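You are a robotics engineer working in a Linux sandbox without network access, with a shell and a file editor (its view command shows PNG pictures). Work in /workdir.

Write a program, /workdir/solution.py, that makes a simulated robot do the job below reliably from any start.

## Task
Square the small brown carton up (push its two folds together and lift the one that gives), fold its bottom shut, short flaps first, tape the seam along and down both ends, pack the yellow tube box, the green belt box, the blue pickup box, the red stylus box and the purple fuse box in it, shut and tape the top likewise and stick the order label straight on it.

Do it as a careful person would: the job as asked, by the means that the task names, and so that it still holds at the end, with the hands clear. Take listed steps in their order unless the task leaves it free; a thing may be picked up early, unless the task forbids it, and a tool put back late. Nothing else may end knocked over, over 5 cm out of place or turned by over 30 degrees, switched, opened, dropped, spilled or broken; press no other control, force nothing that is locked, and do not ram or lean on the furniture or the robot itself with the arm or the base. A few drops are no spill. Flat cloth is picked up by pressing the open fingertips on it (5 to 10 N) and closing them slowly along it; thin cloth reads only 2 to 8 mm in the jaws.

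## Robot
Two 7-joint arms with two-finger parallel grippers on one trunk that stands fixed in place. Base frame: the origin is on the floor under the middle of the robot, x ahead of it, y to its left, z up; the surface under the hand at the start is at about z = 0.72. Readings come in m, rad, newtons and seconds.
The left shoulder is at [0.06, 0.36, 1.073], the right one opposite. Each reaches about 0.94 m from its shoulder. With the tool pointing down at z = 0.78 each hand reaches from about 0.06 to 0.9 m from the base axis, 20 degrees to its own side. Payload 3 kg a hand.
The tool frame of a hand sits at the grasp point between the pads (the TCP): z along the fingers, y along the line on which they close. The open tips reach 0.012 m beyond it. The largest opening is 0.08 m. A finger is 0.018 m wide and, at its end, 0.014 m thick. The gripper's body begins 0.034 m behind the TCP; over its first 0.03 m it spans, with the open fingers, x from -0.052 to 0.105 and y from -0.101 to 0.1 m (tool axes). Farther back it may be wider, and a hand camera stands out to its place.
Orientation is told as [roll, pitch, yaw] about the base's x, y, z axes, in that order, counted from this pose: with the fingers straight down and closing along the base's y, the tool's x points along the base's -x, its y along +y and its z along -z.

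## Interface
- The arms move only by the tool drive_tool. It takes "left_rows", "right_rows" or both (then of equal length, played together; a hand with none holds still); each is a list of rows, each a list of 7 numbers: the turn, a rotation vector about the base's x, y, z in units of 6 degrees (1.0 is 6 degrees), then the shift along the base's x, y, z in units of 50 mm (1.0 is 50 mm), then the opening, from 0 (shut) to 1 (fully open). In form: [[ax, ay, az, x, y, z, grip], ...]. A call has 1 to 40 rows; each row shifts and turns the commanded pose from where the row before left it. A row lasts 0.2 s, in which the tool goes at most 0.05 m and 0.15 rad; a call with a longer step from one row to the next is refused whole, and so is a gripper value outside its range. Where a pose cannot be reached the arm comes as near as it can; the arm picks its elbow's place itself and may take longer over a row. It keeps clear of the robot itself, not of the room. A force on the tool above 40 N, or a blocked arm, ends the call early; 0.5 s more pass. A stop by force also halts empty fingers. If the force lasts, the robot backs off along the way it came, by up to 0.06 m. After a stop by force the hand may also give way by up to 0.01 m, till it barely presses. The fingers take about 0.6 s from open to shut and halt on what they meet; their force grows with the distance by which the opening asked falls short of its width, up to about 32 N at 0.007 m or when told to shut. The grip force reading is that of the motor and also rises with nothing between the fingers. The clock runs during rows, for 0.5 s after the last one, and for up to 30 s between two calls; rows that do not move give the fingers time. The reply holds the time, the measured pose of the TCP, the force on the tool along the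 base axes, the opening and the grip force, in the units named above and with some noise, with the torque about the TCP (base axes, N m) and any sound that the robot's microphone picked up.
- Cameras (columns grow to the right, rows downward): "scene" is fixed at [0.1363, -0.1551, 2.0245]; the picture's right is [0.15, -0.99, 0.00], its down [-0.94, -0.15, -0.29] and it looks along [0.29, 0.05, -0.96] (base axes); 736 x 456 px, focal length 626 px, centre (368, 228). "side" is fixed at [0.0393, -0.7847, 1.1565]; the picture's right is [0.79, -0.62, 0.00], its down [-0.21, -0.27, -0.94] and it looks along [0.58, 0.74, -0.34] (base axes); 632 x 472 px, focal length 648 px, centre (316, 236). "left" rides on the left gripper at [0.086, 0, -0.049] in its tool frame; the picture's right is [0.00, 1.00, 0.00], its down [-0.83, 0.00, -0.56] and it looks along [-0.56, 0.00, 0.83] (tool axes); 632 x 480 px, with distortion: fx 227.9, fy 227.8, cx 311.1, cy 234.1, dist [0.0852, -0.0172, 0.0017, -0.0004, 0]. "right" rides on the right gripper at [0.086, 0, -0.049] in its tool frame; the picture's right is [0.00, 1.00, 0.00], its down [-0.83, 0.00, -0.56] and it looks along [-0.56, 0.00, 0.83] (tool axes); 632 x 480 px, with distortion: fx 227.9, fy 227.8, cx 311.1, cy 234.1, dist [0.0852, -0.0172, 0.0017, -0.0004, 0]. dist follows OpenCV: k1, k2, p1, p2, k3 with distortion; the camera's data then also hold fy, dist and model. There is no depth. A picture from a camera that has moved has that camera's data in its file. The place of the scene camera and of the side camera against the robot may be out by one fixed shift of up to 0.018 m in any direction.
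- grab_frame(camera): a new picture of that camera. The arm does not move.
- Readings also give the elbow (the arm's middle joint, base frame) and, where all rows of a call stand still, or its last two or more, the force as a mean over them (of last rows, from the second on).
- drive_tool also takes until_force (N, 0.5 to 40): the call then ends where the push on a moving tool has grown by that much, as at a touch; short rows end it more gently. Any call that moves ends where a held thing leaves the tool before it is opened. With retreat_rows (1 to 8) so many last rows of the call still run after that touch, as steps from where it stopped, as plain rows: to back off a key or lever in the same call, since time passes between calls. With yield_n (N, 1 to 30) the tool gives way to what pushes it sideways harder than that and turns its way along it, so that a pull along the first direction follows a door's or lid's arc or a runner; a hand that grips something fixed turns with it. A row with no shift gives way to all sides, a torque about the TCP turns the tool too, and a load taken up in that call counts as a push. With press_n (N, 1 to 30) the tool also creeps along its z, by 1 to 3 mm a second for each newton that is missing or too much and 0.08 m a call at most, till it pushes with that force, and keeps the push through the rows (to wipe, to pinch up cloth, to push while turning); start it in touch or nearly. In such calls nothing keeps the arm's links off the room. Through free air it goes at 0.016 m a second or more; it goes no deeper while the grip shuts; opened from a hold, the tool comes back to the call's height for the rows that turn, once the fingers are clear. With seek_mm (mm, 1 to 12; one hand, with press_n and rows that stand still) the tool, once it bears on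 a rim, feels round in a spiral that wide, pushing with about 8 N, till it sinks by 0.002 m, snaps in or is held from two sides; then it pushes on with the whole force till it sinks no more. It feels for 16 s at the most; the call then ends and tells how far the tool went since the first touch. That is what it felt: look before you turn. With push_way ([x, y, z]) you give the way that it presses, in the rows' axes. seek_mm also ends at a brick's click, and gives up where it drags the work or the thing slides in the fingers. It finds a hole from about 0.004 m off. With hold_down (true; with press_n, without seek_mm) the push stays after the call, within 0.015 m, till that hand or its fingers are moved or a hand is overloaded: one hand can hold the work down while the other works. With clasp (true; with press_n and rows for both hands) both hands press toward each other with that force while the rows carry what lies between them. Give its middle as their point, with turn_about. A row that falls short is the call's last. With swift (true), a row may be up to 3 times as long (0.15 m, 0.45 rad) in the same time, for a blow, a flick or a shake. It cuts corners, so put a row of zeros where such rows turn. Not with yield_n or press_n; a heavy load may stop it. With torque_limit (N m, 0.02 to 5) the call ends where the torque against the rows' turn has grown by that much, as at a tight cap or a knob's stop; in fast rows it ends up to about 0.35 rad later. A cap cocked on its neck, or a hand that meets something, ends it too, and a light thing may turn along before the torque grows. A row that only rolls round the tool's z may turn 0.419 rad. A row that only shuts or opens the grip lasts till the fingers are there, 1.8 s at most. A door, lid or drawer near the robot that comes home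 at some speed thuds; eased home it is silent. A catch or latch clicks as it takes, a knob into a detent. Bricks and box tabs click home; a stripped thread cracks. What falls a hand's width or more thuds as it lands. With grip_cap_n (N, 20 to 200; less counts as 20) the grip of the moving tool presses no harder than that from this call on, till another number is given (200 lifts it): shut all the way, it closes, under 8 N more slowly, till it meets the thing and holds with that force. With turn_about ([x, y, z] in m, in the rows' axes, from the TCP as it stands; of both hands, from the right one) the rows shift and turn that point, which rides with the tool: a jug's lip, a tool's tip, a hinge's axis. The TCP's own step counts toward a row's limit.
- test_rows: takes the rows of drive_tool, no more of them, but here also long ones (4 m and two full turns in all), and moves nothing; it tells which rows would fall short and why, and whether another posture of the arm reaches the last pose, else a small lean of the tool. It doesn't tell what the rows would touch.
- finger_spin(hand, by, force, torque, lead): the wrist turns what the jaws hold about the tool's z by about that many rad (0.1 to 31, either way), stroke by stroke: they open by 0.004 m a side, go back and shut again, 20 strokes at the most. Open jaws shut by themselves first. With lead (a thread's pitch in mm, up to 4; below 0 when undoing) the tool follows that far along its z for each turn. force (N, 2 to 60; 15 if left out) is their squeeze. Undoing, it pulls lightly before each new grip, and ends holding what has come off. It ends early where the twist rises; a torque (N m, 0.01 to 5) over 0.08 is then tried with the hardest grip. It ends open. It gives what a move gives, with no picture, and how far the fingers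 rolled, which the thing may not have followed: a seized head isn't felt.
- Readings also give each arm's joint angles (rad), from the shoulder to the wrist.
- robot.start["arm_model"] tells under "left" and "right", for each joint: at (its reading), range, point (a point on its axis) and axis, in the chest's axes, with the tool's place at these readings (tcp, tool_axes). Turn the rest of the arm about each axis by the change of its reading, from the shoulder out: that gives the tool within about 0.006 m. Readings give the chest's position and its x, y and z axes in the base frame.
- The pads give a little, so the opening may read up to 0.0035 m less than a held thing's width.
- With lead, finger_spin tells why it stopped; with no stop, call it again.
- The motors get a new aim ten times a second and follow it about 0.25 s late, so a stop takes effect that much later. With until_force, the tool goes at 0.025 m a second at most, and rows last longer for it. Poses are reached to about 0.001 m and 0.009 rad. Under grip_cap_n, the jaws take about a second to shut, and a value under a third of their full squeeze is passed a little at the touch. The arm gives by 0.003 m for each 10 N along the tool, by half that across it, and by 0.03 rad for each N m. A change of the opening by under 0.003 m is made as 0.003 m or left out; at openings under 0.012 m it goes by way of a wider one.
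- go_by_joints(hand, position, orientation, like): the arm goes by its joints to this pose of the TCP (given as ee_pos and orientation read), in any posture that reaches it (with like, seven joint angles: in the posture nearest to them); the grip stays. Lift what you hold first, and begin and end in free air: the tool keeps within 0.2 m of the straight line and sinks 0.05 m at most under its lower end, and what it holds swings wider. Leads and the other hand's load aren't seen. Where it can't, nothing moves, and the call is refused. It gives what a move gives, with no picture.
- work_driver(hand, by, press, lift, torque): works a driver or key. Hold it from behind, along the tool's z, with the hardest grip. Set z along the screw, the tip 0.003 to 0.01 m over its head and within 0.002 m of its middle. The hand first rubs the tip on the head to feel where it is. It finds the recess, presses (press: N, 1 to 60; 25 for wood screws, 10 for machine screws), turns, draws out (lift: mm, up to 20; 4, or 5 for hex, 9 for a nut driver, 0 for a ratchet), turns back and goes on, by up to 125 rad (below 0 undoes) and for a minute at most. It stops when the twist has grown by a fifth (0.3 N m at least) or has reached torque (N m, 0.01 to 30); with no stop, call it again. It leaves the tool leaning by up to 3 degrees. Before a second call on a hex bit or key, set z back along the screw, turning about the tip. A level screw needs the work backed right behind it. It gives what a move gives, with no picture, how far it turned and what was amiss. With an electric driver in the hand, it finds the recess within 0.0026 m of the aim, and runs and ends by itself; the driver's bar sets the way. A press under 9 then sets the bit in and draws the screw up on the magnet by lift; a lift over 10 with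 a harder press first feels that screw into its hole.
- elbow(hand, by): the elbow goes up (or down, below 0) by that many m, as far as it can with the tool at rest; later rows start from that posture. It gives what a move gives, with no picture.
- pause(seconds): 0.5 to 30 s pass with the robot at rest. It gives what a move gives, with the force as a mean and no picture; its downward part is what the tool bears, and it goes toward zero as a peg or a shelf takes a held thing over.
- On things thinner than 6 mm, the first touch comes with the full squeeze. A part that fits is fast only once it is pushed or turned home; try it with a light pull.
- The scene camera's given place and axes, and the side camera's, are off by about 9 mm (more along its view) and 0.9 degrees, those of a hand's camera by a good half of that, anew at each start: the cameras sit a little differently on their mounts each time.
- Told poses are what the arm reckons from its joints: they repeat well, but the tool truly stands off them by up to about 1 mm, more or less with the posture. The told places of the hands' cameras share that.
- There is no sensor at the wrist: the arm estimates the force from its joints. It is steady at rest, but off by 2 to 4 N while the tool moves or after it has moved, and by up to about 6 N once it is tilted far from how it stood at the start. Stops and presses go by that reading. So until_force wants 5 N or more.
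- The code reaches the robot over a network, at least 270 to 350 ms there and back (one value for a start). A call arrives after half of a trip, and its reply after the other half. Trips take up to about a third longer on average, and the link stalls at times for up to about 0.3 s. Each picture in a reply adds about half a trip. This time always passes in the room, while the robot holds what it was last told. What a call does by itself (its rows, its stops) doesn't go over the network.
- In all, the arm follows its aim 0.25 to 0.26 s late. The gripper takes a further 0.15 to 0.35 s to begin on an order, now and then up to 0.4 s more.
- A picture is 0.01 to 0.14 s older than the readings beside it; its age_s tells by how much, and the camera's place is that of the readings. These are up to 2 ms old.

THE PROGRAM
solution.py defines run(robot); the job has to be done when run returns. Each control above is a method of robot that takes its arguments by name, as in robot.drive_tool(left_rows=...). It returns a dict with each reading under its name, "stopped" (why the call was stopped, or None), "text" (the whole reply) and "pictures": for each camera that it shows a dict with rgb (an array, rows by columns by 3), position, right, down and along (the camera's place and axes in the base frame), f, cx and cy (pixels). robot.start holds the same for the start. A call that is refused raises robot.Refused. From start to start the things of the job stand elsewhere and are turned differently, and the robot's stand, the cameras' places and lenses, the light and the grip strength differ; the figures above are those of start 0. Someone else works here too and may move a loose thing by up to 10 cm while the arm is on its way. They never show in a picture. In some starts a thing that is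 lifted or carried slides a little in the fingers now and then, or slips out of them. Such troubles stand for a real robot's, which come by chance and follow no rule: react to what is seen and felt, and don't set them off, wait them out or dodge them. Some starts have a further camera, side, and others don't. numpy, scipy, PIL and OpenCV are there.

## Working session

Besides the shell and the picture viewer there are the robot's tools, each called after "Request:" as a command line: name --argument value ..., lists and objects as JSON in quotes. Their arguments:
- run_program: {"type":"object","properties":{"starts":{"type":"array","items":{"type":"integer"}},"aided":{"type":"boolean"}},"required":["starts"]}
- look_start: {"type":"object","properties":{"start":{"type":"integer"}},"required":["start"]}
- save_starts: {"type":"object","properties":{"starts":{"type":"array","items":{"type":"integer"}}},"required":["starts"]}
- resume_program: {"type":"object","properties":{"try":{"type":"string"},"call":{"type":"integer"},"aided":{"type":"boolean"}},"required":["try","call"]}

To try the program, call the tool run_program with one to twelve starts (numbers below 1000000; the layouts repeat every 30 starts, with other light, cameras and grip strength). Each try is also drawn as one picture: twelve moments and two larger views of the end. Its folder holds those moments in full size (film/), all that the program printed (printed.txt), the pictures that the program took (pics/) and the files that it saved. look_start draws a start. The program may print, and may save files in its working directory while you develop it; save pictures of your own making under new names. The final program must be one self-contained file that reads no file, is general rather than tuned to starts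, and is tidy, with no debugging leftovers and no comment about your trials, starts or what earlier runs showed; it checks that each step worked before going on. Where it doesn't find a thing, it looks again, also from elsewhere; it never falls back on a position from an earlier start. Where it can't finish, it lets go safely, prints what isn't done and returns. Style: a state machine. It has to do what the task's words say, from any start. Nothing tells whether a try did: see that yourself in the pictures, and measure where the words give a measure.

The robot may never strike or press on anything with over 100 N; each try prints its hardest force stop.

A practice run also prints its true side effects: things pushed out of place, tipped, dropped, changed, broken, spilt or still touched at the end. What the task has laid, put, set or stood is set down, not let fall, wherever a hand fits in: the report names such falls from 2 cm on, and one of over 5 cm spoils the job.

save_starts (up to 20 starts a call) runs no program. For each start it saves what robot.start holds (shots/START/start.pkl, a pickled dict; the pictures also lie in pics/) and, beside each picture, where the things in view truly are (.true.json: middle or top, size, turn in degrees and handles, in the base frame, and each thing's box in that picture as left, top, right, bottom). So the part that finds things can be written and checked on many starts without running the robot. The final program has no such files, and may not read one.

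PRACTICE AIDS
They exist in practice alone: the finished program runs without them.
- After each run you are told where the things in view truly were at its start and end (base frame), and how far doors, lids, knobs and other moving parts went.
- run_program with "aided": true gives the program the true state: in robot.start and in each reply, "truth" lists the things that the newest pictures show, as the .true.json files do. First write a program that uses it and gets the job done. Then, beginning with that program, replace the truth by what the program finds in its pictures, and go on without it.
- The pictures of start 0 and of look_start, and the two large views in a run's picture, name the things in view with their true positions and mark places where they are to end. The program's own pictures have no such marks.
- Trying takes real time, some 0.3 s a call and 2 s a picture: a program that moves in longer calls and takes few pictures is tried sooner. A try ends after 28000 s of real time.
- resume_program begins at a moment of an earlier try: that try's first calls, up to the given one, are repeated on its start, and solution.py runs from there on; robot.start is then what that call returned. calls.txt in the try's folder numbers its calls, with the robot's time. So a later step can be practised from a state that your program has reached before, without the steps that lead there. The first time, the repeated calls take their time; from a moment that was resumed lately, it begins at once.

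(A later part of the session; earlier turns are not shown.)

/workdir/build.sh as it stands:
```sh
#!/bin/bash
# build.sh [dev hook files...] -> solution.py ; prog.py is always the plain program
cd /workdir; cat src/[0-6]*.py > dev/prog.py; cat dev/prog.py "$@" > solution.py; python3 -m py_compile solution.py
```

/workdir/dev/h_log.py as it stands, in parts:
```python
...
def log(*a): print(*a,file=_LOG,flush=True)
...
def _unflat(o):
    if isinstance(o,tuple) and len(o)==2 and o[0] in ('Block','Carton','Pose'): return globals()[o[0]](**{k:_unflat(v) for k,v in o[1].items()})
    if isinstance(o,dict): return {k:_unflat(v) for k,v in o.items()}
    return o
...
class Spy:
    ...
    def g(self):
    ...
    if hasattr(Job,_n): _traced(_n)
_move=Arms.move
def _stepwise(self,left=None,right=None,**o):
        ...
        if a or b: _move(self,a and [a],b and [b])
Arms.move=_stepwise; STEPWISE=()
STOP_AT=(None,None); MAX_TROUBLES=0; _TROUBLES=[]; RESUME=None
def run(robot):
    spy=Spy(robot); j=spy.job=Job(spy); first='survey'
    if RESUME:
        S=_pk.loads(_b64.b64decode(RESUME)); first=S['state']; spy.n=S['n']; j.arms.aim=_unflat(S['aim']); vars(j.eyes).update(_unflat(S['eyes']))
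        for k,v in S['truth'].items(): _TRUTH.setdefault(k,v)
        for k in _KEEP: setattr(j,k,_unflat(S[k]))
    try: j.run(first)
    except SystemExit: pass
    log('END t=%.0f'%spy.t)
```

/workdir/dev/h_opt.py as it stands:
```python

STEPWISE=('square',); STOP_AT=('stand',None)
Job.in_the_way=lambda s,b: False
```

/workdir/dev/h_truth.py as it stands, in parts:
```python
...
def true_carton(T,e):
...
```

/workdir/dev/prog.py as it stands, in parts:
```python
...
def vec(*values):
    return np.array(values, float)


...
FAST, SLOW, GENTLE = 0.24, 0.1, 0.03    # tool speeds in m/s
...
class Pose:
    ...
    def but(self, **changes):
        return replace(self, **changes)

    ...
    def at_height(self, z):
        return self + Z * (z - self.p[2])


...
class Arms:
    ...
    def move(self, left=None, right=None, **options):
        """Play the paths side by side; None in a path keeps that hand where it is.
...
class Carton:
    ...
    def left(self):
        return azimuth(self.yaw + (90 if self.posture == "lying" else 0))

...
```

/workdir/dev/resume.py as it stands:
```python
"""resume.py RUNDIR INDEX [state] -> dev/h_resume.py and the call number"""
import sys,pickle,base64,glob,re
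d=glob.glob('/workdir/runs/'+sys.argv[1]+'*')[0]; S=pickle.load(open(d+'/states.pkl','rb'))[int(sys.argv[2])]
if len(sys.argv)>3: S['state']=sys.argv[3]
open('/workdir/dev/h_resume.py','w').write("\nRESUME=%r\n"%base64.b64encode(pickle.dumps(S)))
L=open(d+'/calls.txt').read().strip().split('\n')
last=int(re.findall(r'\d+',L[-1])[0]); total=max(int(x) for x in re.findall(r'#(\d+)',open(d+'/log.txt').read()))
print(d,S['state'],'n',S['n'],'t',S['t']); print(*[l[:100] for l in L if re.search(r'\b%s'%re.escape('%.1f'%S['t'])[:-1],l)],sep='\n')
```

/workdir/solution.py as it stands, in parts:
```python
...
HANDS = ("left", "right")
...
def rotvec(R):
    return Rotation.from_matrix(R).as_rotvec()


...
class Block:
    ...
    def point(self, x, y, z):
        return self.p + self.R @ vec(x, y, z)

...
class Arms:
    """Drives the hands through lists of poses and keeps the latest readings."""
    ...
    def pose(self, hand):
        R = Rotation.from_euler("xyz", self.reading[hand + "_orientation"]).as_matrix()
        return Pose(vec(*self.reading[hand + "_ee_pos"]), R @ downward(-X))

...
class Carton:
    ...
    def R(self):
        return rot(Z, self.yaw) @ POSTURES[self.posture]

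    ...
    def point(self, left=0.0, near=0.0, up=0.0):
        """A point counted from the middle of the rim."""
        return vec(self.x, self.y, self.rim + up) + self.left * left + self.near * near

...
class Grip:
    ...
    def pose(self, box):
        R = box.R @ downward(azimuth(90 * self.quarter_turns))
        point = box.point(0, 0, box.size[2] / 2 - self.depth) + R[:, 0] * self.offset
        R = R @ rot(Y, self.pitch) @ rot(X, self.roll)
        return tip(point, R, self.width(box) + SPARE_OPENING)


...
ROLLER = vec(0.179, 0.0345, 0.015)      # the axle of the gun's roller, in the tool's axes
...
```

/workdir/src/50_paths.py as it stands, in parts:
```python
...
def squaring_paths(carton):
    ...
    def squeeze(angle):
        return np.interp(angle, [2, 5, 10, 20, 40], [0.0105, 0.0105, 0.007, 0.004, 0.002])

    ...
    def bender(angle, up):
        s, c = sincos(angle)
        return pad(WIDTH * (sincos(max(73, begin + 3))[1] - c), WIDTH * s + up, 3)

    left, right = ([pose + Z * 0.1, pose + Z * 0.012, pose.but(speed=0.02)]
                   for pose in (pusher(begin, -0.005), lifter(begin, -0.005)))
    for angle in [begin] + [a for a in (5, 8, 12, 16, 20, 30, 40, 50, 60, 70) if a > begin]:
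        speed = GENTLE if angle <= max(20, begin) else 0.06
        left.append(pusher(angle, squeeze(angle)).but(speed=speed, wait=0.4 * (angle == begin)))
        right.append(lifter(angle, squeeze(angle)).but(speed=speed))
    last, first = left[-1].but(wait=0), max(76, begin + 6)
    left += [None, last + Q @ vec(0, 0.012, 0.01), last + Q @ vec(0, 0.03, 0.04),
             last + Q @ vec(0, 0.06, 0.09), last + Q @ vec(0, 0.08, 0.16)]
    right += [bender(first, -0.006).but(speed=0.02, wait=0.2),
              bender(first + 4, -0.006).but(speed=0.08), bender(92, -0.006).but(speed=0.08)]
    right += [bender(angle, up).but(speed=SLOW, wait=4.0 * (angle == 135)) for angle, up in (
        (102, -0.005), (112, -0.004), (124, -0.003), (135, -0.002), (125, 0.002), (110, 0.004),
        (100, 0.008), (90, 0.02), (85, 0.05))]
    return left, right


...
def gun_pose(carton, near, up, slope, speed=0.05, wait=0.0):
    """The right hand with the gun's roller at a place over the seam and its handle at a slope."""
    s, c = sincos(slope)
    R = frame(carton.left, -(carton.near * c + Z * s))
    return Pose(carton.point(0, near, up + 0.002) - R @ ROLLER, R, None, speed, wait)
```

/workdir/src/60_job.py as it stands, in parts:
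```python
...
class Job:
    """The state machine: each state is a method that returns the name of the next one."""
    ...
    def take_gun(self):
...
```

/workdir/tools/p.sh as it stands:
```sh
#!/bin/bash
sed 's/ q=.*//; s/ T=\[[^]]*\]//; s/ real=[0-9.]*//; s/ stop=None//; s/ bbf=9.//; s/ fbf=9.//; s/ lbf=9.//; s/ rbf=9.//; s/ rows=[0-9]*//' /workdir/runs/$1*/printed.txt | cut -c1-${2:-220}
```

```bash
cd /workdir && cat > tools/f.py <<'E'
"""f.py RUN state [nth]: compact force log of a state"""
import sys,glob,re
for d in sorted(glob.glob('/workdir/runs/'+sys.argv[1]+'*')):
    L=open(d+'/log.txt').read().split('\n['); S=[s for s in L if re.match(r'\[?\d+\] '+sys.argv[2]+' ',s)]
    if not S: continue
    s=S[int(sys.argv[3]) if len(sys.argv)>3 else -1]; print(d.split('/')[-1],s.split('\n')[0]); keep=sys.argv[4].split(',') if len(sys.argv)>4 else None
    for l in s.split('\n')[1:]:
        if not l.startswith('  #'): print(l[:150]); continue
        l=re.sub(r'\[[-\d.]+,[-\d.]+,[-\d.]+\]F','',l); l=re.sub(r'w0\.(\d\d\d)\d?',r'w\1',l).replace(' drive','').replace('the readings are from after the stop); the commanded pose is now the measured one','')
        if keep: l=' '.join(w for w in l.split() if not re.fullmatch(r'[bflr](w|[bt]f)-?\d+',w) or any(w.startswith(k) for k in keep))
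        print(l[:190])
E
python3 tools/f.py 052 square 0 rw
```

```text
052_start1 1] square t=13 lying 0.635 0.051 y0.0 s88 [0 0 0 0]
#13 t18 l[0,0,1]w0.0 r[-1,1,0]w079 C[0.635,0.118,0.732]y-90t0 rw2
#14 t19 l[-1,0,0]w0.0 r[-1,1,0]w079 C[0.635,0.118,0.732]y-90t0 rw2
#15 t21 l[0,0,0]w0.0 r[1,0,1]w079 C[0.635,0.118,0.732]y-90t0 rw2
#16 t23 l[-1,18,2]w0.0 r[-3,-17,2]w080 C[0.637,0.118,0.732]y-90t0 rw2
#17 t24 l[0,19,1]w0.0 r[-1,-18,0]w080 C[0.636,0.118,0.734]y-90t1 rw2
#18 t26 l[0,16,1]w0.0 r[-1,-15,1]w080 C[0.636,0.117,0.736]y-90t2 rw2
#19 t27 l[-1,12,0]w0.0 r[-1,-12,1]w079 C[0.636,0.116,0.738]y-90t4 rw2
#20 t28 l[-1,11,-1]w0.0 r[0,-11,2]w079 C[0.636,0.115,0.741]y-90t6 rw2
#21 t29 l[-1,10,-1]w0.0 r[-1,-11,2]w079 C[0.636,0.112,0.744]y-90t7 rw2
#22 t30 l[0,15,-2]w0.0 r[0,-13,2]w080 C[0.637,0.107,0.752]y-90t11 rw2
#23 t32 l[0,6,-2]w0.0 r[-1,-6,3]w079 C[0.636,0.085,0.735]y-90t2 rw41
#24 t33 l[1,8,-1]w0.0 r[-3,-7,6]w079 C[0.636,0.066,0.736]y-90t2 rw52
#25 t34 l[1,10,-1]w0.0 r[-1,-5,8]w079 C[0.637,0.046,0.737]y-91t3 rw64
#26 t36 l[0,9,-1]w0.0 r[-2,-4,6]w079 C[0.636,0.024,0.738]y-90t3 rw74
#27 t37 r[0,-9,11]w079 C[0.637,0.023,0.732]y-90t0 rw74
#28 t39 l[-1,1,0]w0.0 r[-1,-7,11]w079 C[0.637,0.023,0.732]y-90t0 rw78
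#29 t40 l[0,-1,0]w0.0 r[2,-1,12]w079 C[0.637,0.023,0.732]y-90t0 rw92
#30 t42 l[0,-1,-1]w0.0 r[1,1,10]w079 C[0.637,0.023,0.732]y-90t0 rw102
#31 t44 l[-1,0,-1]w0.0 r[2,1,8]w079 C[0.637,0.023,0.732]y-90t0 rw112
#32 t46 r[0,2,6]w079 C[0.637,0.023,0.732]y-90t0 rw125
#33 t51 r[-1,-3,9]w079 C[0.637,0.023,0.732]y-90t0 rw135
#34 t52 r[0,1,1]w079 C[0.637,0.023,0.732]y-90t0 rw125
#35 t53 r[-1,0,1]w079 C[0.637,0.023,0.732]y-90t0 rw110
#36 t55 r[0,2,0]w079 C[0.637,0.023,0.732]y-90t0 rw90
#37 t56 r[-1,0,1]w079 C[0.637,0.023,0.732]y-90t0 rw89
#38 t57 r[1,1,1]w079 C[0.637,0.023,0.732]y-90t0 rw89
052_start3 1] square t=12 lying 0.435 0.001 y0.0 s88 [0 0 0 0]
#13 t17 l[1,-2,1]w0.0 r[0,-1,0]w0.08 C[0.435,0.068,0.732]y-90t0 rw2
#14 t18 l[1,0,0]w0.0 r[1,-2,0]w0.08 C[0.435,0.068,0.732]y-90t0 rw2
#15 t20 l[1,0,1]w0.0 r[0,-1,0]w0.08 C[0.435,0.068,0.732]y-90t0 rw2
#16 t22 l[1,25,2]w0.0 r[-2,-26,2]w0.08 C[0.436,0.067,0.732]y-91t0 rw2
#17 t23 l[0,26,2]w0.0 r[-2,-27,0]w0.08 C[0.437,0.066,0.732]y-91t0 rw4
#18 t24 l[1,22,1]w0.0 r[-1,-23,0]w0.08 C[0.437,0.066,0.732]y-91t0 rw8
#19 t25 l[1,18,0]w0.0 r[0,-17,1]w0.08 C[0.438,0.064,0.732]y-91t0 rw11
#20 t27 l[1,16,1]w0.0 r[0,-15,1]w0.08 C[0.438,0.062,0.732]y-91t0 rw15
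#21 t28 l[2,12,0]w0.0 r[0,-12,1]w0.08 C[0.438,0.059,0.732]y-91t0 rw20
#22 t29 l[0,8,-3]w0.0 r[0,-9,3]w0.08 C[0.438,0.049,0.733]y-91t1 rw30
#23 t30 l[0,9,-2]w0.0 r[0,-10,5]w0.08 C[0.438,0.034,0.734]y-91t1 rw41
#24 t32 l[1,14,-3]w0.0 r[0,-11,9]w0.08 C[0.439,0.015,0.735]y-91t2 rw53
#25 t33 l[0,12,-2]w0.0 r[-3,-9,13]w0.08 C[0.439,-0.006,0.736]y-91t3 rw64
#26 t34 l[0,12,-2]w0.0 r[-1,-10,10]w0.08 C[0.438,-0.027,0.738]y-91t3 rw75
#27 t36 r[-1,-16,17]w0.08 C[0.439,-0.029,0.735]y-91t2 rw77
#28 t37 l[-1,4,-2]w0.0 r[-1,-12,13]w0.08 C[0.439,-0.026,0.732]y-91t0 rw78
#29 t39 l[1,-1,-2]w0.0 r[-1,-2,14]w0.08 C[0.439,-0.026,0.732]y-91t0 rw91
#30 t41 l[0,-1,-1]w0.0 r[3,-1,10]w079 C[0.439,-0.026,0.732]y-91t0 rw102
#31 t43 l[0,0,-1]w0.0 r[3,0,10]w079 C[0.438,-0.026,0.732]y-91t0 rw112
#32 t44 r[2,0,6]w079 C[0.438,-0.026,0.732]y-91t0 rw125
#33 t49 r[0,-4,4]w0.08 C[0.438,-0.023,0.732]y-92t0 rw135
#34 t51 r[0,0,1]w0.08 C[0.438,-0.023,0.732]y-92t0 rw124
#35 t52 r[1,-1,2]w0.08 C[0.438,-0.023,0.732]y-92t0 rw108
#36 t53 r[-1,0,0]w0.08 C[0.438,-0.023,0.732]y-92t0 rw90
#37 t54 r[-1,1,2]w0.08 C[0.438,-0.023,0.732]y-92t0 rw89
#38 t56 r[-1,-2,0]w0.08 C[0.438,-0.023,0.732]y-92t0 rw89
```

```bash
cd /workdir && python3 - <<'E'
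s=open('src/50_paths.py').read()
a='''        return np.interp(angle, [2, 5, 10, 20, 40], [0.0105, 0.0105, 0.007, 0.004, 0.002])'''
b='''        return np.interp(angle, [5, 10, 20, 40, 70], [0.0105, 0.007, 0.004, 0.002, 0.001])'''
assert a in s; s=s.replace(a,b)
a=s[s.index("    last, first = left[-1]"):s.index("    right += [bender(angle, up)")]
b='''    last, first = left[-1].but(wait=0, speed=FAST), max(76, begin + 6)
    left += [last + Q @ vec(0, y, z) for y, z in ((0.005, 0), (0.014, 0.01), (0.03, 0.04),
                                                  (0.06, 0.09), (0.08, 0.16))]
    right += [bender(first, -0.005).but(speed=0.015, wait=0.4),
              bender(first + 4, -0.0055).but(speed=GENTLE), bender(92, -0.006).but(speed=0.06)]
'''
s=s.replace(a,b); open('src/50_paths.py','w').write(s)
E
./build.sh dev/h_log.py dev/h_truth.py
```

```text
(no output)
```

Request:
run_program --starts '[3,6]' --aided true

```text
start 3: the program ran to its end; ended at 175 s after 66 calls; force stops 0; side effects: sc carton back bottom is still touched; sc gun is still touched; picture: runs/053_start3/film.png
truly, at the start (base frame, m): small brown carton middle [0.435, 0.068, 0.732], turned -90.0 degrees; yellow tube box middle [0.585, 0.255, 0.747], turned -90.0 degrees; small brown carton inside top [0.398, 0.067, 0.801], turned -90.0 degrees; green belt box middle [0.505, 0.255, 0.741], turned -90.0 degrees; blue pickup box middle [0.366, 0.329, 0.747], turned 95.0 degrees; red stylus box middle [0.651, 0.192, 0.733], turned 96.0 degrees; purple fuse box middle [0.34, 0.255, 0.741], turned -90.0 degrees; order label middle [0.523, -0.258, 0.805], turned -90.0 degrees; small brown carton back wall middle [0.435, -0.067, 0.74], turned to 178.0 degrees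 (shut 90.0, open 0.0); small brown carton back bottom flap middle [0.357, -0.067, 0.74], turned to 0.0 degrees (shut 90.0, open 0.0); small brown carton back top flap middle [0.513, -0.067, 0.74], turned to 0.0 degrees (shut 90.0, open 0.0); packing job board middle [0.46, -0.05, 0.725], turned -90.0 degrees; small brown carton front bottom flap middle [0.357, 0.068, 0.732], turned to 0.0 degrees (shut 90.0, open 0.0); small brown carton left wall middle [0.435, 0.1, 0.738], turned to 2.0 degrees (shut 90.0, open 0.0); small brown carton left bottom flap middle [0.361, 0.1, 0.738], turned to 0.0 degrees (shut 90.0, open 0.0); small brown carton front top flap middle [0.513, 0.068, 0.732], turned to 0.0 degrees (shut 90.0, open 0.0)
truly, at the end (base frame, m): small brown carton middle [0.447, -0.08, 0.841], turned 27.0 degrees; yellow tube box middle [0.585, 0.255, 0.747], turned -90.0 degrees; small brown carton inside top [0.416, -0.019, 0.879], turned 27.0 degrees; green belt box middle [0.505, 0.255, 0.741], turned -90.0 degrees; blue pickup box middle [0.366, 0.329, 0.747], turned 95.0 degrees; red stylus box middle [0.42, 0.26, 0.743], turned 90.0 degrees; purple fuse box middle [0.34, 0.255, 0.741], turned -90.0 degrees; order label middle [0.523, -0.258, 0.805], turned -90.0 degrees; small brown carton back bottom flap middle [0.406, 0.016, 0.884], turned to 90.3 degrees (shut 90.0, open 0.0); small brown carton back wall middle [0.39, 0.046, 0.841], turned to 92.9 degrees (shut 90.0, open 0.0); red tape gun middle [0.236, -0.106, 0.999], turned 31.0 degrees; small brown carton left bottom flap middle [0.359, -0.049, 0.881], turned to 90.0 degrees (shut 90.0, open 0.0); small brown carton right bottom flap middle [0.478, 0.015, 0.881], turned to 90.0 degrees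 (shut 90.0, open 0.0); small brown carton front bottom flap middle [0.435, -0.056, 0.906], turned to 51.2 degrees (shut 90.0, open 0.0); small brown carton left wall middle [0.328, -0.063, 0.841], turned to 87.1 degrees (shut 90.0, open 0.0); small brown carton right wall middle [0.509, 0.029, 0.841], turned to 87.1 degrees (shut 90.0, open 0.0)
truly, parts that move: small brown carton back wall turns from 90 (shut) to 0 (open) degrees: 178 at the start, 68.4 to 178 on the way, 92.9 at the end; small brown carton back bottom flap turns from 90 (shut) to 0 (open) degrees: 0 at the start, -1.5 to 90.3 on the way, 90.3 at the end; small brown carton back top flap turns from 90 (shut) to 0 (open) degrees: 0 at the start, 0 to 2 on the way, 2 at the end; small brown carton front bottom flap turns from 90 (shut) to 0 (open) degrees: 0 at the start, 0 to 90.3 on the way, 51.2 at the end; small brown carton left wall turns from 90 (shut) to 0 (open) degrees: 2 at the start, 2 to 111.6 on the way, 87.1 at the end; small brown carton left bottom flap turns from 90 (shut) to 0 (open) degrees: 0 at the start, 0 to 90.2 on the way, 90 at the end; small brown carton front top flap turns from 90 (shut) to 0 (open) degrees: 0 at the start, -0.1 to 1.7 on the way, -0 at the end; small brown carton left top flap turns from 90 (shut) to 0 (open) degrees: 0 at the start, 0 to 0 on the way, 0 at the end
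stop at tape a pose was out of reach

start 6: the program ran to its end; ended at 185 s after 61 calls; force stops 0; side effects: sc carton left is still touched; sc carton left top is still touched; sc carton back bottom is still touched; sc carton right bottom is still touched; picture: runs/053_start6/film.png
truly, at the start (base frame, m): small brown carton middle [0.635, -0.082, 0.732], turned -90.0 degrees; yellow tube box middle [0.854, 0.085, 0.742], turned 112.0 degrees; small brown carton inside top [0.598, -0.083, 0.801], turned -90.0 degrees; green belt box middle [0.705, 0.105, 0.741], turned -90.0 degrees; blue pickup box middle [0.819, 0.2, 0.745], turned 20.0 degrees; red stylus box middle [0.62, 0.07, 0.743], turned -90.0 degrees; purple fuse box middle [0.554, 0.093, 0.741], turned 40.0 degrees; order label middle [0.723, -0.408, 0.805], turned -90.0 degrees; small brown carton back wall middle [0.635, -0.217, 0.74], turned to 178.0 degrees (shut 90.0, open 0.0); small brown carton back bottom flap middle [0.557, -0.217, 0.74], turned to 0.0 degrees (shut 90.0, open 0.0); small brown carton right bottom flap middle [0.561, -0.25, 0.734], turned to -0.0 degrees (shut 90.0, open 0.0); small brown carton back top flap middle [0.713, -0.217, 0.74], turned to 0.0 degrees (shut 90.0, open 0.0); packing job board middle [0.66, -0.2, 0.725], turned -90.0 degrees; small brown carton front bottom flap middle [0.557, -0.082, 0.732], turned to 0.0 degrees (shut 90.0, open 0.0); small brown carton left wall middle [0.635, -0.05, 0.738], turned to 2.0 degrees (shut 90.0, open 0.0); small brown carton front top flap middle [0.713, -0.082, 0.732], turned to 0.0 degrees (shut 90.0, open 0.0)
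truly, at the end (base frame, m): small brown carton middle [0.636, -0.208, 0.844], turned -8.0 degrees; yellow tube box middle [0.854, 0.085, 0.742], turned 111.0 degrees; small brown carton inside top [0.645, -0.139, 0.88], turned -8.0 degrees; green belt box middle [0.705, 0.105, 0.741], turned -90.0 degrees; blue pickup box middle [0.819, 0.201, 0.745], turned 20.0 degrees; red stylus box middle [0.62, 0.07, 0.743], turned -90.0 degrees; purple fuse box middle [0.554, 0.093, 0.741], turned 40.0 degrees; order label middle [0.723, -0.408, 0.805], turned -90.0 degrees; small brown carton right bottom flap middle [0.715, -0.147, 0.884], turned to 90.0 degrees (shut 90.0, open 0.0); small brown carton right wall middle [0.75, -0.154, 0.845], turned to 87.2 degrees (shut 90.0, open 0.0); small brown carton left wall middle [0.548, -0.126, 0.841], turned to 87.2 degrees (shut 90.0, open 0.0); small brown carton left top flap middle [0.55, -0.126, 0.767], turned to 0.2 degrees (shut 90.0, open 0.0); small brown carton left bottom flap middle [0.581, -0.132, 0.881], turned to 90.0 degrees (shut 90.0, open 0.0); small brown carton back bottom flap middle [0.656, -0.105, 0.886], turned to 90.3 degrees (shut 90.0, open 0.0); small brown carton back wall middle [0.661, -0.072, 0.843], turned to 92.8 degrees (shut 90.0, open 0.0); small brown carton back top flap middle [0.662, -0.079, 0.766], turned to 10.3 degrees (shut 90.0, open 0.0)
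truly, parts that move: small brown carton back wall turns from 90 (shut) to 0 (open) degrees: 178 at the start, 67.9 to 178 on the way, 92.8 at the end; small brown carton back bottom flap turns from 90 (shut) to 0 (open) degrees: 0 at the start, -1.5 to 90.3 on the way, 90.3 at the end; small brown carton right bottom flap turns from 90 (shut) to 0 (open) degrees: -0 at the start, -0 to 90.9 on the way, 90 at the end; small brown carton back top flap turns from 90 (shut) to 0 (open) degrees: 0 at the start, -0.1 to 10.3 on the way, 10.3 at the end; small brown carton front bottom flap turns from 90 (shut) to 0 (open) degrees: 0 at the start, 0 to 90.4 on the way, 90.3 at the end; small brown carton left wall turns from 90 (shut) to 0 (open) degrees: 2 at the start, 2 to 112.1 on the way, 87.2 at the end; small brown carton front top flap turns from 90 (shut) to 0 (open) degrees: 0 at the start, 0 to 2 on the way, 0.1 at the end; small brown carton left bottom flap turns from 90 (shut) to 0 (open) degrees: 0 at the start, 0 to 90.9 on the way, 90 at the end
stop at tip_over the flap is not between the fingers
```

```bash
cd /workdir; cat > tools/s.sh <<'E'
#!/bin/bash
for d in /workdir/runs/$1*; do echo "== ${d##*/}"; grep -v '^  #' $d/log.txt | grep -v '\] assess' | cut -c1-${2:-130}; done
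E
chmod +x tools/s.sh; tools/s.sh 053
```

```text
== 053_start3
[0] survey t=0 None
[1] clear t=12 lying 0.435 0.001 y0.0 s88 [0 0 0 0]
[3] square t=40 lying 0.435 0.001 y0.0 s88 [0 0 0 0]
[5] stand t=76 lying 0.436 -0.027 y-1.0 s3 [0 0 0 0]
[7] fold_short t=99 inverted 0.420 -0.021 y121.0 s7 [0 0 0 0]
[9] fold_long t=117 inverted 0.419 -0.017 y117.0 s3 [60 62 -1  0]
[10] tape t=136 inverted 0.418 -0.015 y117.0 s3 [90 90 90 90]
  TROUBLE a pose was out of reach
END t=174
== 053_start6
[0] survey t=0 None
[1] square t=14 lying 0.635 -0.149 y0.0 s88 [0 0 0 0]
[3] stand t=44 lying 0.635 -0.180 y0.0 s3 [0 0 0 0]
[5] fold_short t=67 inverted 0.601 -0.140 y95.0 s7 [0 0 0 0]
[7] fold_long t=86 inverted 0.601 -0.131 y90.0 s3 [60 62 -2  0]
[8] tape t=105 inverted 0.601 -0.130 y90.0 s3 [90 90 90 90]
[9] inspect_tape t=161 inverted 0.601 -0.130 y90.0 s3 [90 90 90 90]
  tape {'name': 'red tape gun', 'centre': [0.661, -0.536, 0.759]}
[10] tip_over t=169 inverted 0.601 -0.130 y90.0 s3 [90 90 90 90]
  TROUBLE the flap is not between the fingers
END t=183
```

```bash
cd /workdir && python3 tools/f.py 053 tape -1 fbf,bbf | cut -c1-230; python3 tools/f.py 053_start6 tip_over -1 btf; python3 - <<'E'
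import cv2,glob,numpy as np
d='runs/053_start6/pics/'; f=sorted(glob.glob(d+'*.png'))[-6:]; print(f)
ims=[cv2.resize(cv2.imread(x),(600,420)) for x in f]
cv2.imwrite('v/a.png',np.vstack([np.hstack(ims[:3]),np.hstack(ims[3:])]))
E
```

```text
053_start3 10] tape t=136 inverted 0.418 -0.015 y117.0 s3 [90 90 90 90]
#57 t141 r[0,-1,1]w079 C[0.446,-0.078,0.841]y27t90 bbf90 fbf90
#59 t145 r[0,1,2]w021 C[0.446,-0.078,0.841]y27t90 bbf90 fbf90
#60 t153 r[0,-2,-4]w021 C[0.446,-0.078,0.841]y27t90 bbf90 fbf90
#61 t161 r[1,-2,-2]w021 C[0.446,-0.078,0.841]y27t90 bbf90 fbf90
#62 t169 l[-6,-2,21]w079 r[0,-3,-2]w021 C[0.447,-0.08,0.841]y27t90 bbf90 fbf52
#63 t174 r[1,-2,-3]w021 right hand out of reach, approached as far as the arm can: row 14 (row 14: joint 4, 7 at its end (1 is at the shoulder); short by 0.011 m and 0.052 rad) C[0.447,-0.08
  TROUBLE a pose was out of reach
END t=174

053_start6 8] tape t=105 inverted 0.601 -0.130 y90.0 s3 [90 90 90 90]
#40 t109 r[0,1,1]w080 C[0.598,-0.199,0.841]y0t90 bbf90 fbf90
#42 t114 r[0,0,2]w022 C[0.598,-0.199,0.841]y0t90 bbf90 fbf90
#43 t120 r[1,0,-4]w022 C[0.598,-0.199,0.841]y0t90 bbf90 fbf90
#44 t127 r[3,1,4]w022 heard: rip, rip C[0.598,-0.198,0.841]y0t90 bbf90 fbf90
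#45 t134 l[1,-2,14]w079 r[3,0,5]w022 heard: rip, rip C[0.597,-0.199,0.841]y0t90 bbf90 fbf90
#46 t141 r[1,0,-3]w022 heard: rip C[0.597,-0.2,0.841]y0t90 bbf90 fbf90
#47 t148 r[1,1,-4]w022 heard: rip, snap C[0.598,-0.2,0.841]y0t90 bbf90 fbf90
#48 t151 l[0,-2,3]w079 r[1,1,-5]w022 C[0.598,-0.199,0.841]y0t90 bbf90 fbf90
#49 t159 r[0,-1,2]w044 C[0.598,-0.199,0.841]y0t90 bbf90 fbf90
#50 t161 go_by r[1,0,2]w044 C[0.598,-0.199,0.841]y0t90 bbf90 fbf90
053_start6 10] tip_over t=169 inverted 0.601 -0.130 y90.0 s3 [90 90 90 90]
#56 t176 l[3,1,-1]w031 r[0,0,0]w048 C[0.598,-0.199,0.841]y0t90
#57 t180 r[0,-1,2]w048 C[0.605,-0.204,0.841]y3t90 btf1
#58 t183 l[-15,0,1]w0.0 C[0.636,-0.208,0.844]y-8t90 btf10
  TROUBLE the flap is not between the fingers
END t=183

['runs/053_start6/pics/069_scene.png', 'runs/053_start6/pics/070_left.png', 'runs/053_start6/pics/071_right.png', 'runs/053_start6/pics/077_scene.png', 'runs/053_start6/pics/078_left.png', 'runs/053_start6/pics/079_right.png']
```

View /workdir/v/a.png

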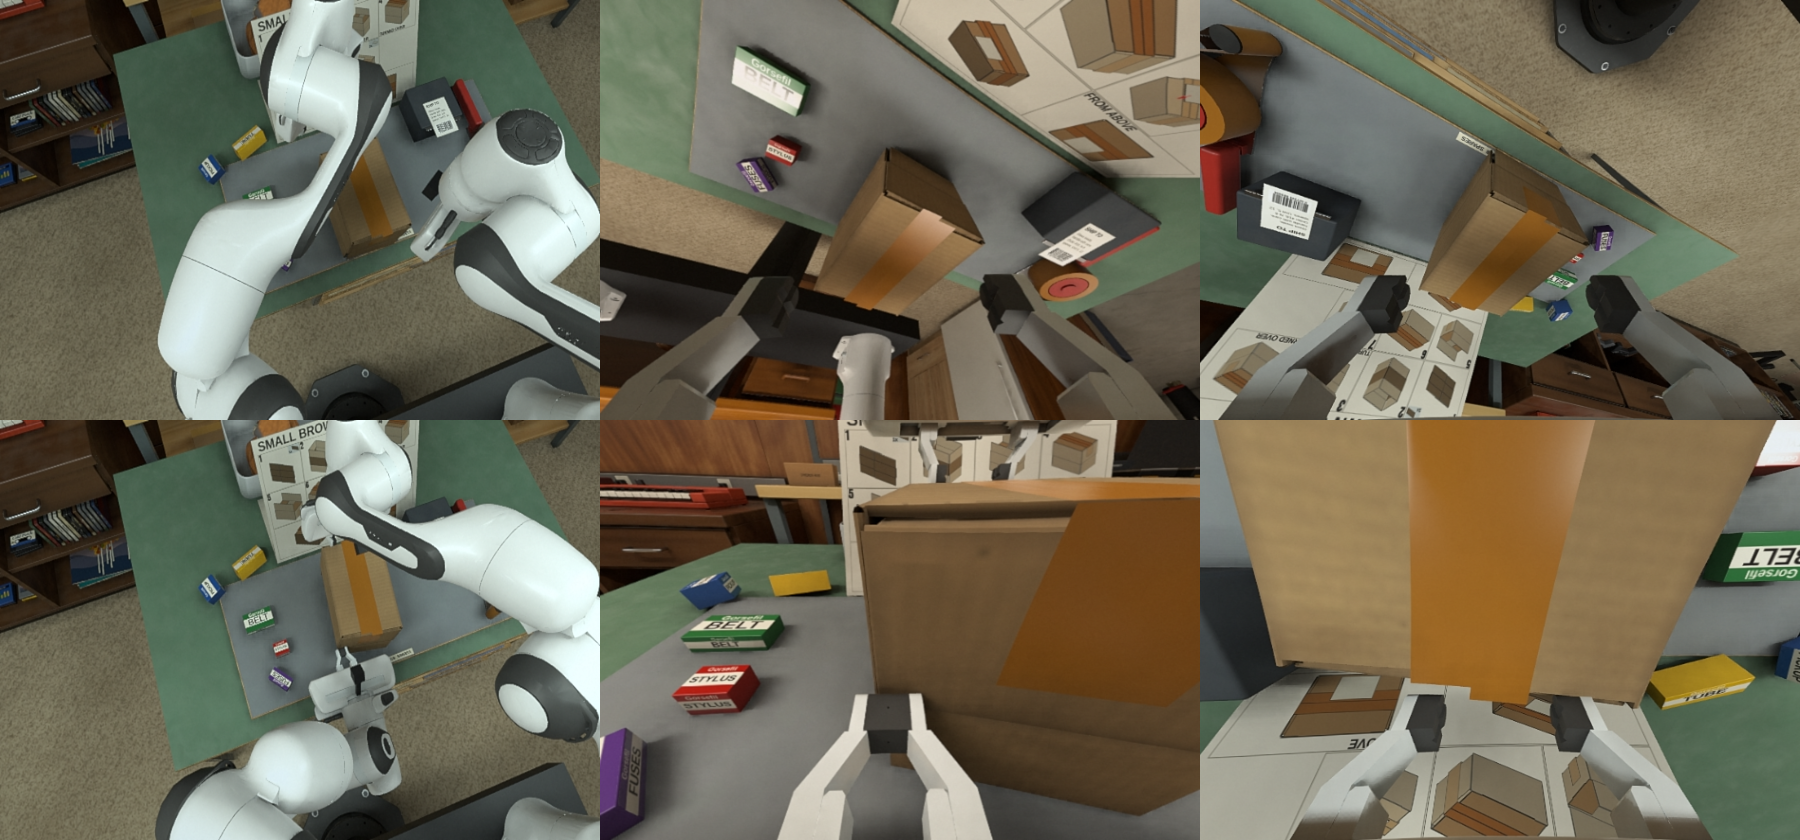

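```bash
cd /workdir && python3 - <<'E'
s=open('dev/h_log.py').read()
a=s[s.index("_move=Arms.move"):s.index("Arms.move=_stepwise")]
b='''_move0=Arms.move
def _move(self,left=None,right=None,**o):
    r=_move0(self,left,right,**o); j=self.robot.job; out=[]
    for h,p in zip(HANDS,(left,right)):
        if p:
            m,a=self.pose(h),self.aim[h]; out.append(h[0]+'e'+str(np.round((m.p-a.p)*1000,1).tolist())+str(np.round(np.degrees(rotvec(m.R@a.R.T)),1).tolist()))
    if j.gun_home is not None and right:
        m=self.pose('right'); c=j.carton; d=m.p+m.R@ROLLER-c.point(); g=_TRUTH.get('red tape gun')
        out.append('roller l%.1f n%.1f u%.1f'%(d@c.left*1000,d@c.near*1000,d[2]*1000))
        if g['seen']==self.robot.n: out.append('gun'+str(np.round((vec(*g['centre'])-m.p)@m.R*1000).astype(int).tolist()))
    log('  #%d ~'%self.robot.n,' '.join(out).replace(', ',','))
    return r
def _stepwise(self,left=None,right=None,**o):
    if self.robot.state not in STEPWISE or o: return _move(self,left,right,**o)
    for a,b in itertools.zip_longest(left or [],right or []):
        if a or b: _move(self,a and [a],b and [b])
'''
s=s.replace(a,b); open('dev/h_log.py','w').write(s)
s=open('tools/f.py').read()
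s=s.replace("L=open(d+'/log.txt').read().split","L=re.sub(r'\\n  #\\d+ ~',' |',open(d+'/log.txt').read()).split").replace("print(l[:190])","print(l[:250])")
open('tools/f.py','w').write(s)
E
python3 dev/resume.py 053_start3 10; echo "
STEPWISE=('tape',); STOP_AT=('inspect_tape',None)" > dev/h_opt.py; ./build.sh dev/h_log.py dev/h_truth.py dev/h_opt.py dev/h_resume.py; for r in 03 04; do grep -l "0.157\|0.028" runs/${r}?_start0/solution.py | while read f; do sed -n '/^def run/,$p' $f | grep -q "0.099\|0.157" && echo $f; done; done
```

```text
/workdir/runs/053_start3 tape n 56 t 136.5
55 136.5 s drive_tool
56 136.8 s grab_frame
runs/040_start0/solution.py
```

Request:
resume_program --try "053_start3" --call 56 --aided true

```text
start 3: the program ran to its end; ended at 193 s after 31 calls; force stops 0; side effects: sc carton back bottom is still touched; sc gun is still touched; picture: runs/054_start3/film.png
truly, at the start (base frame, m): small brown carton middle [0.435, 0.068, 0.732], turned -90.0 degrees; yellow tube box middle [0.585, 0.255, 0.747], turned -90.0 degrees; small brown carton inside top [0.398, 0.067, 0.801], turned -90.0 degrees; green belt box middle [0.505, 0.255, 0.741], turned -90.0 degrees; blue pickup box middle [0.366, 0.329, 0.747], turned 95.0 degrees; red stylus box middle [0.651, 0.192, 0.733], turned 96.0 degrees; purple fuse box middle [0.34, 0.255, 0.741], turned -90.0 degrees; order label middle [0.523, -0.258, 0.805], turned -90.0 degrees; small brown carton back wall middle [0.435, -0.067, 0.74], turned to 178.0 degrees (shut 90.0, open 0.0); small brown carton back bottom flap middle [0.357, -0.067, 0.74], turned to 0.0 degrees (shut 90.0, open 0.0); small brown carton back top flap middle [0.513, -0.067, 0.74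], turned to 0.0 degrees (shut 90.0, open 0.0); packing job board middle [0.46, -0.05, 0.725], turned -90.0 degrees; small brown carton front bottom flap middle [0.357, 0.068, 0.732], turned to 0.0 degrees (shut 90.0, open 0.0); small brown carton left wall middle [0.435, 0.1, 0.738], turned to 2.0 degrees (shut 90.0, open 0.0); small brown carton left bottom flap middle [0.361, 0.1, 0.738], turned to 0.0 degrees (shut 90.0, open 0.0); small brown carton front top flap middle [0.513, 0.068, 0.732], turned to 0.0 degrees (shut 90.0, open 0.0)
truly, at the end (base frame, m): small brown carton middle [0.433, -0.081, 0.841], turned 25.0 degrees; yellow tube box middle [0.585, 0.255, 0.747], turned -90.0 degrees; small brown carton inside top [0.403, -0.018, 0.879], turned 25.0 degrees; green belt box middle [0.505, 0.255, 0.741], turned -90.0 degrees; blue pickup box middle [0.366, 0.329, 0.747], turned 95.0 degrees; red stylus box middle [0.42, 0.26, 0.743], turned 90.0 degrees; purple fuse box middle [0.34, 0.255, 0.741], turned -90.0 degrees; order label middle [0.523, -0.258, 0.805], turned -90.0 degrees; small brown carton back bottom flap middle [0.395, 0.016, 0.884], turned to 90.3 degrees (shut 90.0, open 0.0); small brown carton back wall middle [0.38, 0.048, 0.841], turned to 92.9 degrees (shut 90.0, open 0.0); red tape gun middle [0.237, -0.106, 1.008], turned 33.0 degrees; small brown carton right bottom flap middle [0.467, 0.013, 0.881], turned to 90.0 degrees (shut 90.0, open 0.0); small brown carton front bottom flap middle [0.418, -0.05, 0.884], turned to 90.4 degrees (shut 90.0, open 0.0); small brown carton left bottom flap middle [0.346, -0.046, 0.881], turned to 90.0 degrees (shut 90.0, open 0.0); small brown carton right wall middle [0.499, 0.027, 0.841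], turned to 87.1 degrees (shut 90.0, open 0.0); small brown carton left wall middle [0.314, -0.059, 0.841], turned to 87.1 degrees (shut 90.0, open 0.0)
truly, parts that move: small brown carton back wall turns from 90 (shut) to 0 (open) degrees: 178 at the start, 68.4 to 178 on the way, 92.9 at the end; small brown carton back bottom flap turns from 90 (shut) to 0 (open) degrees: 0 at the start, -1.5 to 90.3 on the way, 90.3 at the end; small brown carton back top flap turns from 90 (shut) to 0 (open) degrees: 0 at the start, 0 to 2.8 on the way, 1.3 at the end; small brown carton front bottom flap turns from 90 (shut) to 0 (open) degrees: 0 at the start, 0 to 90.4 on the way, 90.4 at the end; small brown carton left wall turns from 90 (shut) to 0 (open) degrees: 2 at the start, 2 to 111.6 on the way, 87.1 at the end; small brown carton left bottom flap turns from 90 (shut) to 0 (open) degrees: 0 at the start, 0 to 90.3 on the way, 90 at the end; small brown carton front top flap turns from 90 (shut) to 0 (open) degrees: 0 at the start, 0 to 1.7 on the way, 0.4 at the end; small brown carton left top flap turns from 90 (shut) to 0 (open) degrees: 0 at the start, 0 to 0 on the way, 0 at the end
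stop at tape a pose was out of reach
```

```bash
cd /workdir; python3 tools/f.py 054 tape -1 fbf | sed 's/C\[[^ ]* //' | cut -c1-200; sed -n '/^def run/,$p' runs/040_start0/solution.py | cut -c1-250 | head -14; tools/p.sh 040 130 | grep -v pic | head -n 14
```

```text
054_start3 [0] tape t=135 inverted 0.418 -0.015 y117.0 s3 [90 90 90 90]
#57 t139 r[0,-1,0]w079 fbf90 | re[-1.5,-0.8,0.3][0.2,-0.2,-0.2]
#59 t141 r[0,-1,2]w043 fbf90 | re[1.1,-0.6,-0.5][-0.0,0.5,0.1]
#60 t142 r[1,-2,2]w043 fbf90 | re[1.0,-0.5,-0.2][-0.1,0.3,0.1]
#61 t144 r[1,0,2]w043 fbf90 | re[0.5,0.6,-0.6][-0.1,0.4,0.1]
#62 t146 r[0,1,2]w021 fbf90 | re[1.0,0.4,-0.5][-0.1,0.4,-0.1]
#63 t148 r[0,0,-4]w021 fbf90 | re[0.6,0.0,-1.0][0.2,-0.1,0.2] roller l-240.7 n233.0 u99.3 gun[36,-17,18]
#64 t152 r[-1,-3,-4]w021 fbf90 | re[1.8,-0.5,-0.3][-0.3,0.0,-0.2] roller l-222.1 n-0.8 u51.7 gun[36,-17,19]
#65 t155 r[-1,-2,-3]w021 fbf90 | re[2.2,-1.5,0.3][-0.3,-0.1,-0.1] roller l-3.2 n-136.3 u42.2 gun[36,-17,19]
#66 t157 r[0,-2,-2]w021 fbf90 | re[1.2,-0.2,0.2][-0.3,-0.1,-0.1] roller l-1.7 n-136.0 u-17.9 gun[36,-17,18]
#67 t159 r[1,-2,-4]w021 fbf90 | re[1.6,-0.5,0.5][-0.3,-0.3,-0.1] roller l-2.1 n-126.5 u-63.7 gun[36,-17,18]
#68 t161 r[2,0,-3]w021 fbf90 | re[1.2,-0.9,-0.1][-0.3,-0.1,-0.1] roller l-2.3 n-109.4 u-64.2 gun[35,-17,18]
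#69 t162 r[2,-1,-4]w021 fbf90 | re[0.9,-1.2,-0.3][-0.3,-0.1,-0.1] roller l-2.4 n-109.0 u-43.4 gun[36,-17,18]
#70 t164 r[1,-1,-3]w021 fbf90 | re[1.3,-1.1,0.0][-0.3,-0.2,-0.1] roller l-2.6 n-110.1 u-2.1 gun[35,-17,19]
#71 t165 r[2,-2,-3]w021 fbf90 | re[1.3,-0.4,0.4][-0.3,-0.3,-0.0] roller l-2.0 n-108.3 u7.2 gun[36,-17,18]
#72 t166 r[1,-4,-3]w021 fbf90 | re[0.7,-0.8,-0.2][-0.2,-0.2,0.1] roller l-2.0 n-100.5 u11.1 gun[36,-17,19]
#73 t168 r[2,-2,-2]w021 fbf90 | re[2.5,-0.9,0.5][0.1,-0.2,-0.2] roller l-2.0 n-92.5 u11.4 gun[36,-17,19]
#74 t170 r[1,-3,2]w021 heard: rip fbf90 | re[1.1,-0.3,1.3][0.1,0.1,-0.1] roller l-0.4 n-50.8 u12.3 gun[36,-17,18]
#75 t172 l[1,-1,0]w079 fbf90 | le[-1.5,1.4,0.5][-0.2,-0.3,-0.1]
#76 t174 l[0,1,0]w0.0 fbf90 | le[-1.5,1.2,0.4][-0.1,-0.0,0.1]
#77 t179 l[-1,-1,0]w079 fbf90 | le[-1.9,0.7,1.3][-0.3,0.1,-0.1]
#78 t181 r[0,-2,5]w021 heard: rip fbf90 | re[1.4,0.1,1.2][0.0,-0.0,-0.1] roller l-0.4 n38.6 u12.2 gun[36,-17,19]
#79 t183 l[-2,2,1]w079 fbf90 | le[-1.2,1.0,0.7][-0.1,0.0,-0.0]
#80 t184 l[-1,-1,19]w0.08 fbf90 | le[-0.9,-0.1,5.4][-0.3,-0.2,-0.1]
#81 t186 r[1,-3,0]w021 heard: rip fbf90 | re[1.3,0.5,0.7][-0.3,0.1,-0.0] roller l-0.8 n94.3 u12.4 gun[36,-17,17]
#82 t187 r[1,-2,-3]w021 heard: rip fbf90 | re[1.6,0.4,0.5][-0.2,0.0,-0.4] roller l-0.9 n108.5 u12.2 gun[36,-17,17]
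#83 t189 r[1,-4,8]w022 fbf90 | re[1.7,-0.8,2.7][0.8,-1.3,-0.2] roller l-1.5 n119.5 u6.7 gun[34,-18,18]
#84 t191 r[0,-2,6]w024 right hand out of reach, approached as far as the arm can: row 4 (row 4: joint 4, 7 at its end (1 is at the shoulder); short by 0.01 m and 0.052 rad) fbf90
  TROUBLE a pose was out of reach
END t=191

def run(robot):
    b=Bot(robot); b.g['left']=1; b.g['right']=0.5
    phi=103; c=V(0.5154,-0.1721,0); L=azim(phi); t=np.cross(Z,L); M=c+Z*0.8085; M2=c+Z*0.834; U=turnB(phi,10)
    piv=c-t*0.099+Z*0.73; A=29
    def top(a,pre):
        Q=rot(L,a); return tip(piv+Q@(t*0.028+Z*(0.157-pre)),rot(L,max(0,a-8))@hand(t,0)@rot(Z,0),0.6,x=0.009)
    P=piv+rot(L,A)@(t*0.196)+L*0.069-t*0.028-Z*0.011; Rp=axes(-t,Z); M1=piv+rot(L,A)@(M-piv)
    def W(psi,M,back=0):
        Q=rot(L,psi-A); return M+Q@(P-M1+t*back),Q@Rp
    b.move(left=[(V(0.40,-0.05,1.04),ori(yaw=-90),0.4),(P+t*0.06+Z*0.15,rot(L,45)@Rp),(P+t*0.11+Z*0.02,Rp),(P+t*0.11,)],tag='left')
    b.move(right=[top(0,-0.06),top(0,-0.012),top(0,0.003)],v=[0.2,0.08,0.03],hold=1,tag='both'); b.ang()
    for As in ((3,6,10),(15,20),(25,A)):
        b.move(right=[top(a,0.003) for a in As],v=0.06,hold=1,tag='right'); b.ang()
    b.pic('side'); b.pic('left')
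[1] left left t=202.3 
     l p=[0.3491, -0.1396, 0.8139] e=[-0.3  0.  -0.1] er=[-0.  0.  0.] F=[4.9, -3.3, 0.1] w=0.0315 gf=0.1
[2] both right t=206.3 
     l p=[0.3491, -0.1392, 0.8138] e=[-0.3  0.4 -0.2] er=[-0. -0. -0.] F=[4.8, -3.2, 0.1] w=0.0315 gf=0.0
     r p=[0.5938, -0.154, 0.8989] e=[0.5 0.1 2.9] er=[ 0.1 -0.1 -0.1] F=[-0.9, 0.1, 6.6] w=0.0478 gf=0.2
     A C[0.528, -0.24, 0.842] yaw13.0 tilt90 bw=92 ltf=-0 lw=88 rw=88
[3] right right t=208.0 
     r p=[0.6201, -0.1486, 0.9006] e=[-0.1 -0.7  2.4] er=[ 0.4 -0.3  0.1] F=[-1.8, -0.9, 5.4] w=0.0478 gf=0.4
     A C[0.548, -0.236, 0.856] yaw14.0 tilt90 bw=92 ltf=-0 lw=88 rw=88
[4] right right t=209.8 
     r p=[0.6495, -0.1415, 0.8964] e=[ 0.9 -0.1  2.2] er=[0.2 0.  0.1] F=[1.5, 0.7, 4.1] w=0.0478 gf=0.0
     A C[0.571, -0.231, 0.868] yaw14.0 tilt89 bw=92 ltf=-0 lw=88 rw=88
[5] right right t=211.5 
     r p=[0.6741, -0.1362, 0.888] e=[ 1.  -0.5  1.8] er=[ 0.3 -0.1 -0.1] F=[1.1, 1.9, 3.7] w=0.0478 gf=0.0
```

```bash
cd /workdir && python3 tools/f.py 054 tape -1 fbf | grep -o '^#[0-9]*\|C\[[^ ]*' | tr '\n' ' ' | sed 's/,0.841\]//g; s/t90//g'; echo; ls runs/054_start3/pics | tail -n 4; python3 - <<'E'
import cv2,glob,numpy as np
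d='runs/054_start3/pics/'; f=sorted(glob.glob(d+'*.png'))[-3:]
ims=[cv2.resize(cv2.imread(x),(640,480)) for x in f[1:]]
cv2.imwrite('v/a.png',np.hstack(ims))
E
```

```text
#57 C[0.432,-0.081y25 #59 C[0.432,-0.081y25 #60 C[0.432,-0.081y25 #61 C[0.432,-0.081y25 #62 C[0.432,-0.081y25 #63 C[0.432,-0.081y25 #64 C[0.433,-0.081y25 #65 C[0.432,-0.081y25 #66 C[0.433,-0.081y25 #67 C[0.433,-0.081y25 #68 C[0.433,-0.081y25 #69 C[0.433,-0.081y25 #70 C[0.433,-0.081y25 #71 C[0.433,-0.081y25 #72 C[0.433,-0.081y25 #73 C[0.433,-0.081y25 #74 C[0.433,-0.081y25 #75 C[0.433,-0.08y25 #76 C[0.433,-0.081y25 #77 C[0.433,-0.081y25 #78 C[0.433,-0.081y25 #79 C[0.433,-0.081y25 #80 C[0.433,-0.081y25 #81 C[0.433,-0.081y25 #82 C[0.433,-0.081y25 #83 C[0.433,-0.081y25 #84 C[0.433,-0.081y25 
111_left.json
111_left.png
112_right.json
112_right.png
```

View /workdir/v/a.png

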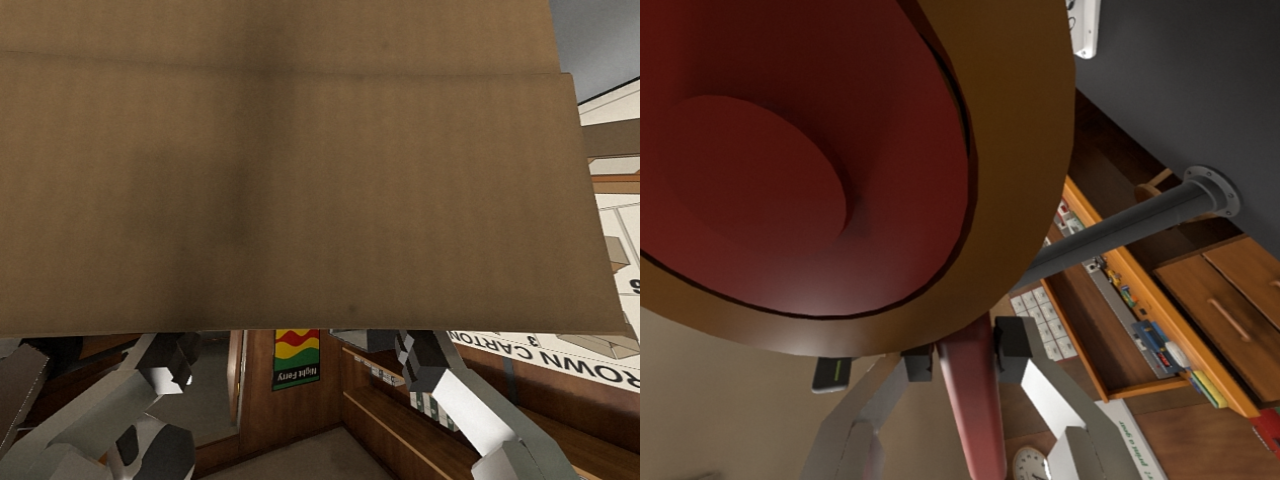

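```bash
cd /workdir && python3 - <<'E'
s=open('dev/h_log.py').read()
s=s.replace("        for k in _KEEP: setattr(j,k,_unflat(S[k]))\n","        for k in _KEEP: setattr(j,k,_unflat(S[k]))\n        if 'true_carton' in globals() and j.carton and j.carton.posture!='on end': j.carton=true_carton(_TRUTH,j.carton)\n")
open('dev/h_log.py','w').write(s)
E
cat > dev/h_opt.py <<'E'

STOP_AT=('inspect_tape',None)
def _tape(self):
    arms, carton = self.arms, self.carton; arms.robot.state='tape'; log('[0] tape x',carton)
    self.take_gun()
    def at(*place, **how): return gun_pose(carton, *place, **how)
    beside = at(0, 0.05, 90, speed=FAST) - carton.left * 0.22
    beside = beside.at_height(max(1.0, beside.p[2]))
    arms.move(right=[self.gun_home.at_height(1.0), beside, at(-0.135, 0.04, 100, speed=FAST)])
    arms.move(right=[at(-0.135, -0.02, 100, speed=0.12), at(-0.125, -0.066, 100, speed=0.12,wait=0.4)])
    for n in (-0.113,-0.111,-0.109,-0.107,-0.105,-0.103,-0.101):
        arms.move(right=[at(n, -0.066, 100, speed=GENTLE, wait=0.4)])
    for w in ((-0.104,-0.055,100),(-0.104,-0.045,100),(-0.105,-0.025,100),(-0.106,-0.004,100),(-0.105,0.005,100),(-0.1,0.0095,95),(-0.09,0.009,85),(-0.05,0.009,85)):
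        arms.move(right=[at(*w,wait=0.4)])
    arms.robot.grab_frame(camera='scene')
    try: arms.robot.grab_frame(camera='side')
    except Exception: pass
    raise SystemExit
Job.tape=_tape
E
./build.sh dev/h_log.py dev/h_truth.py dev/h_opt.py dev/h_resume.py
```

```text
(no output)
```

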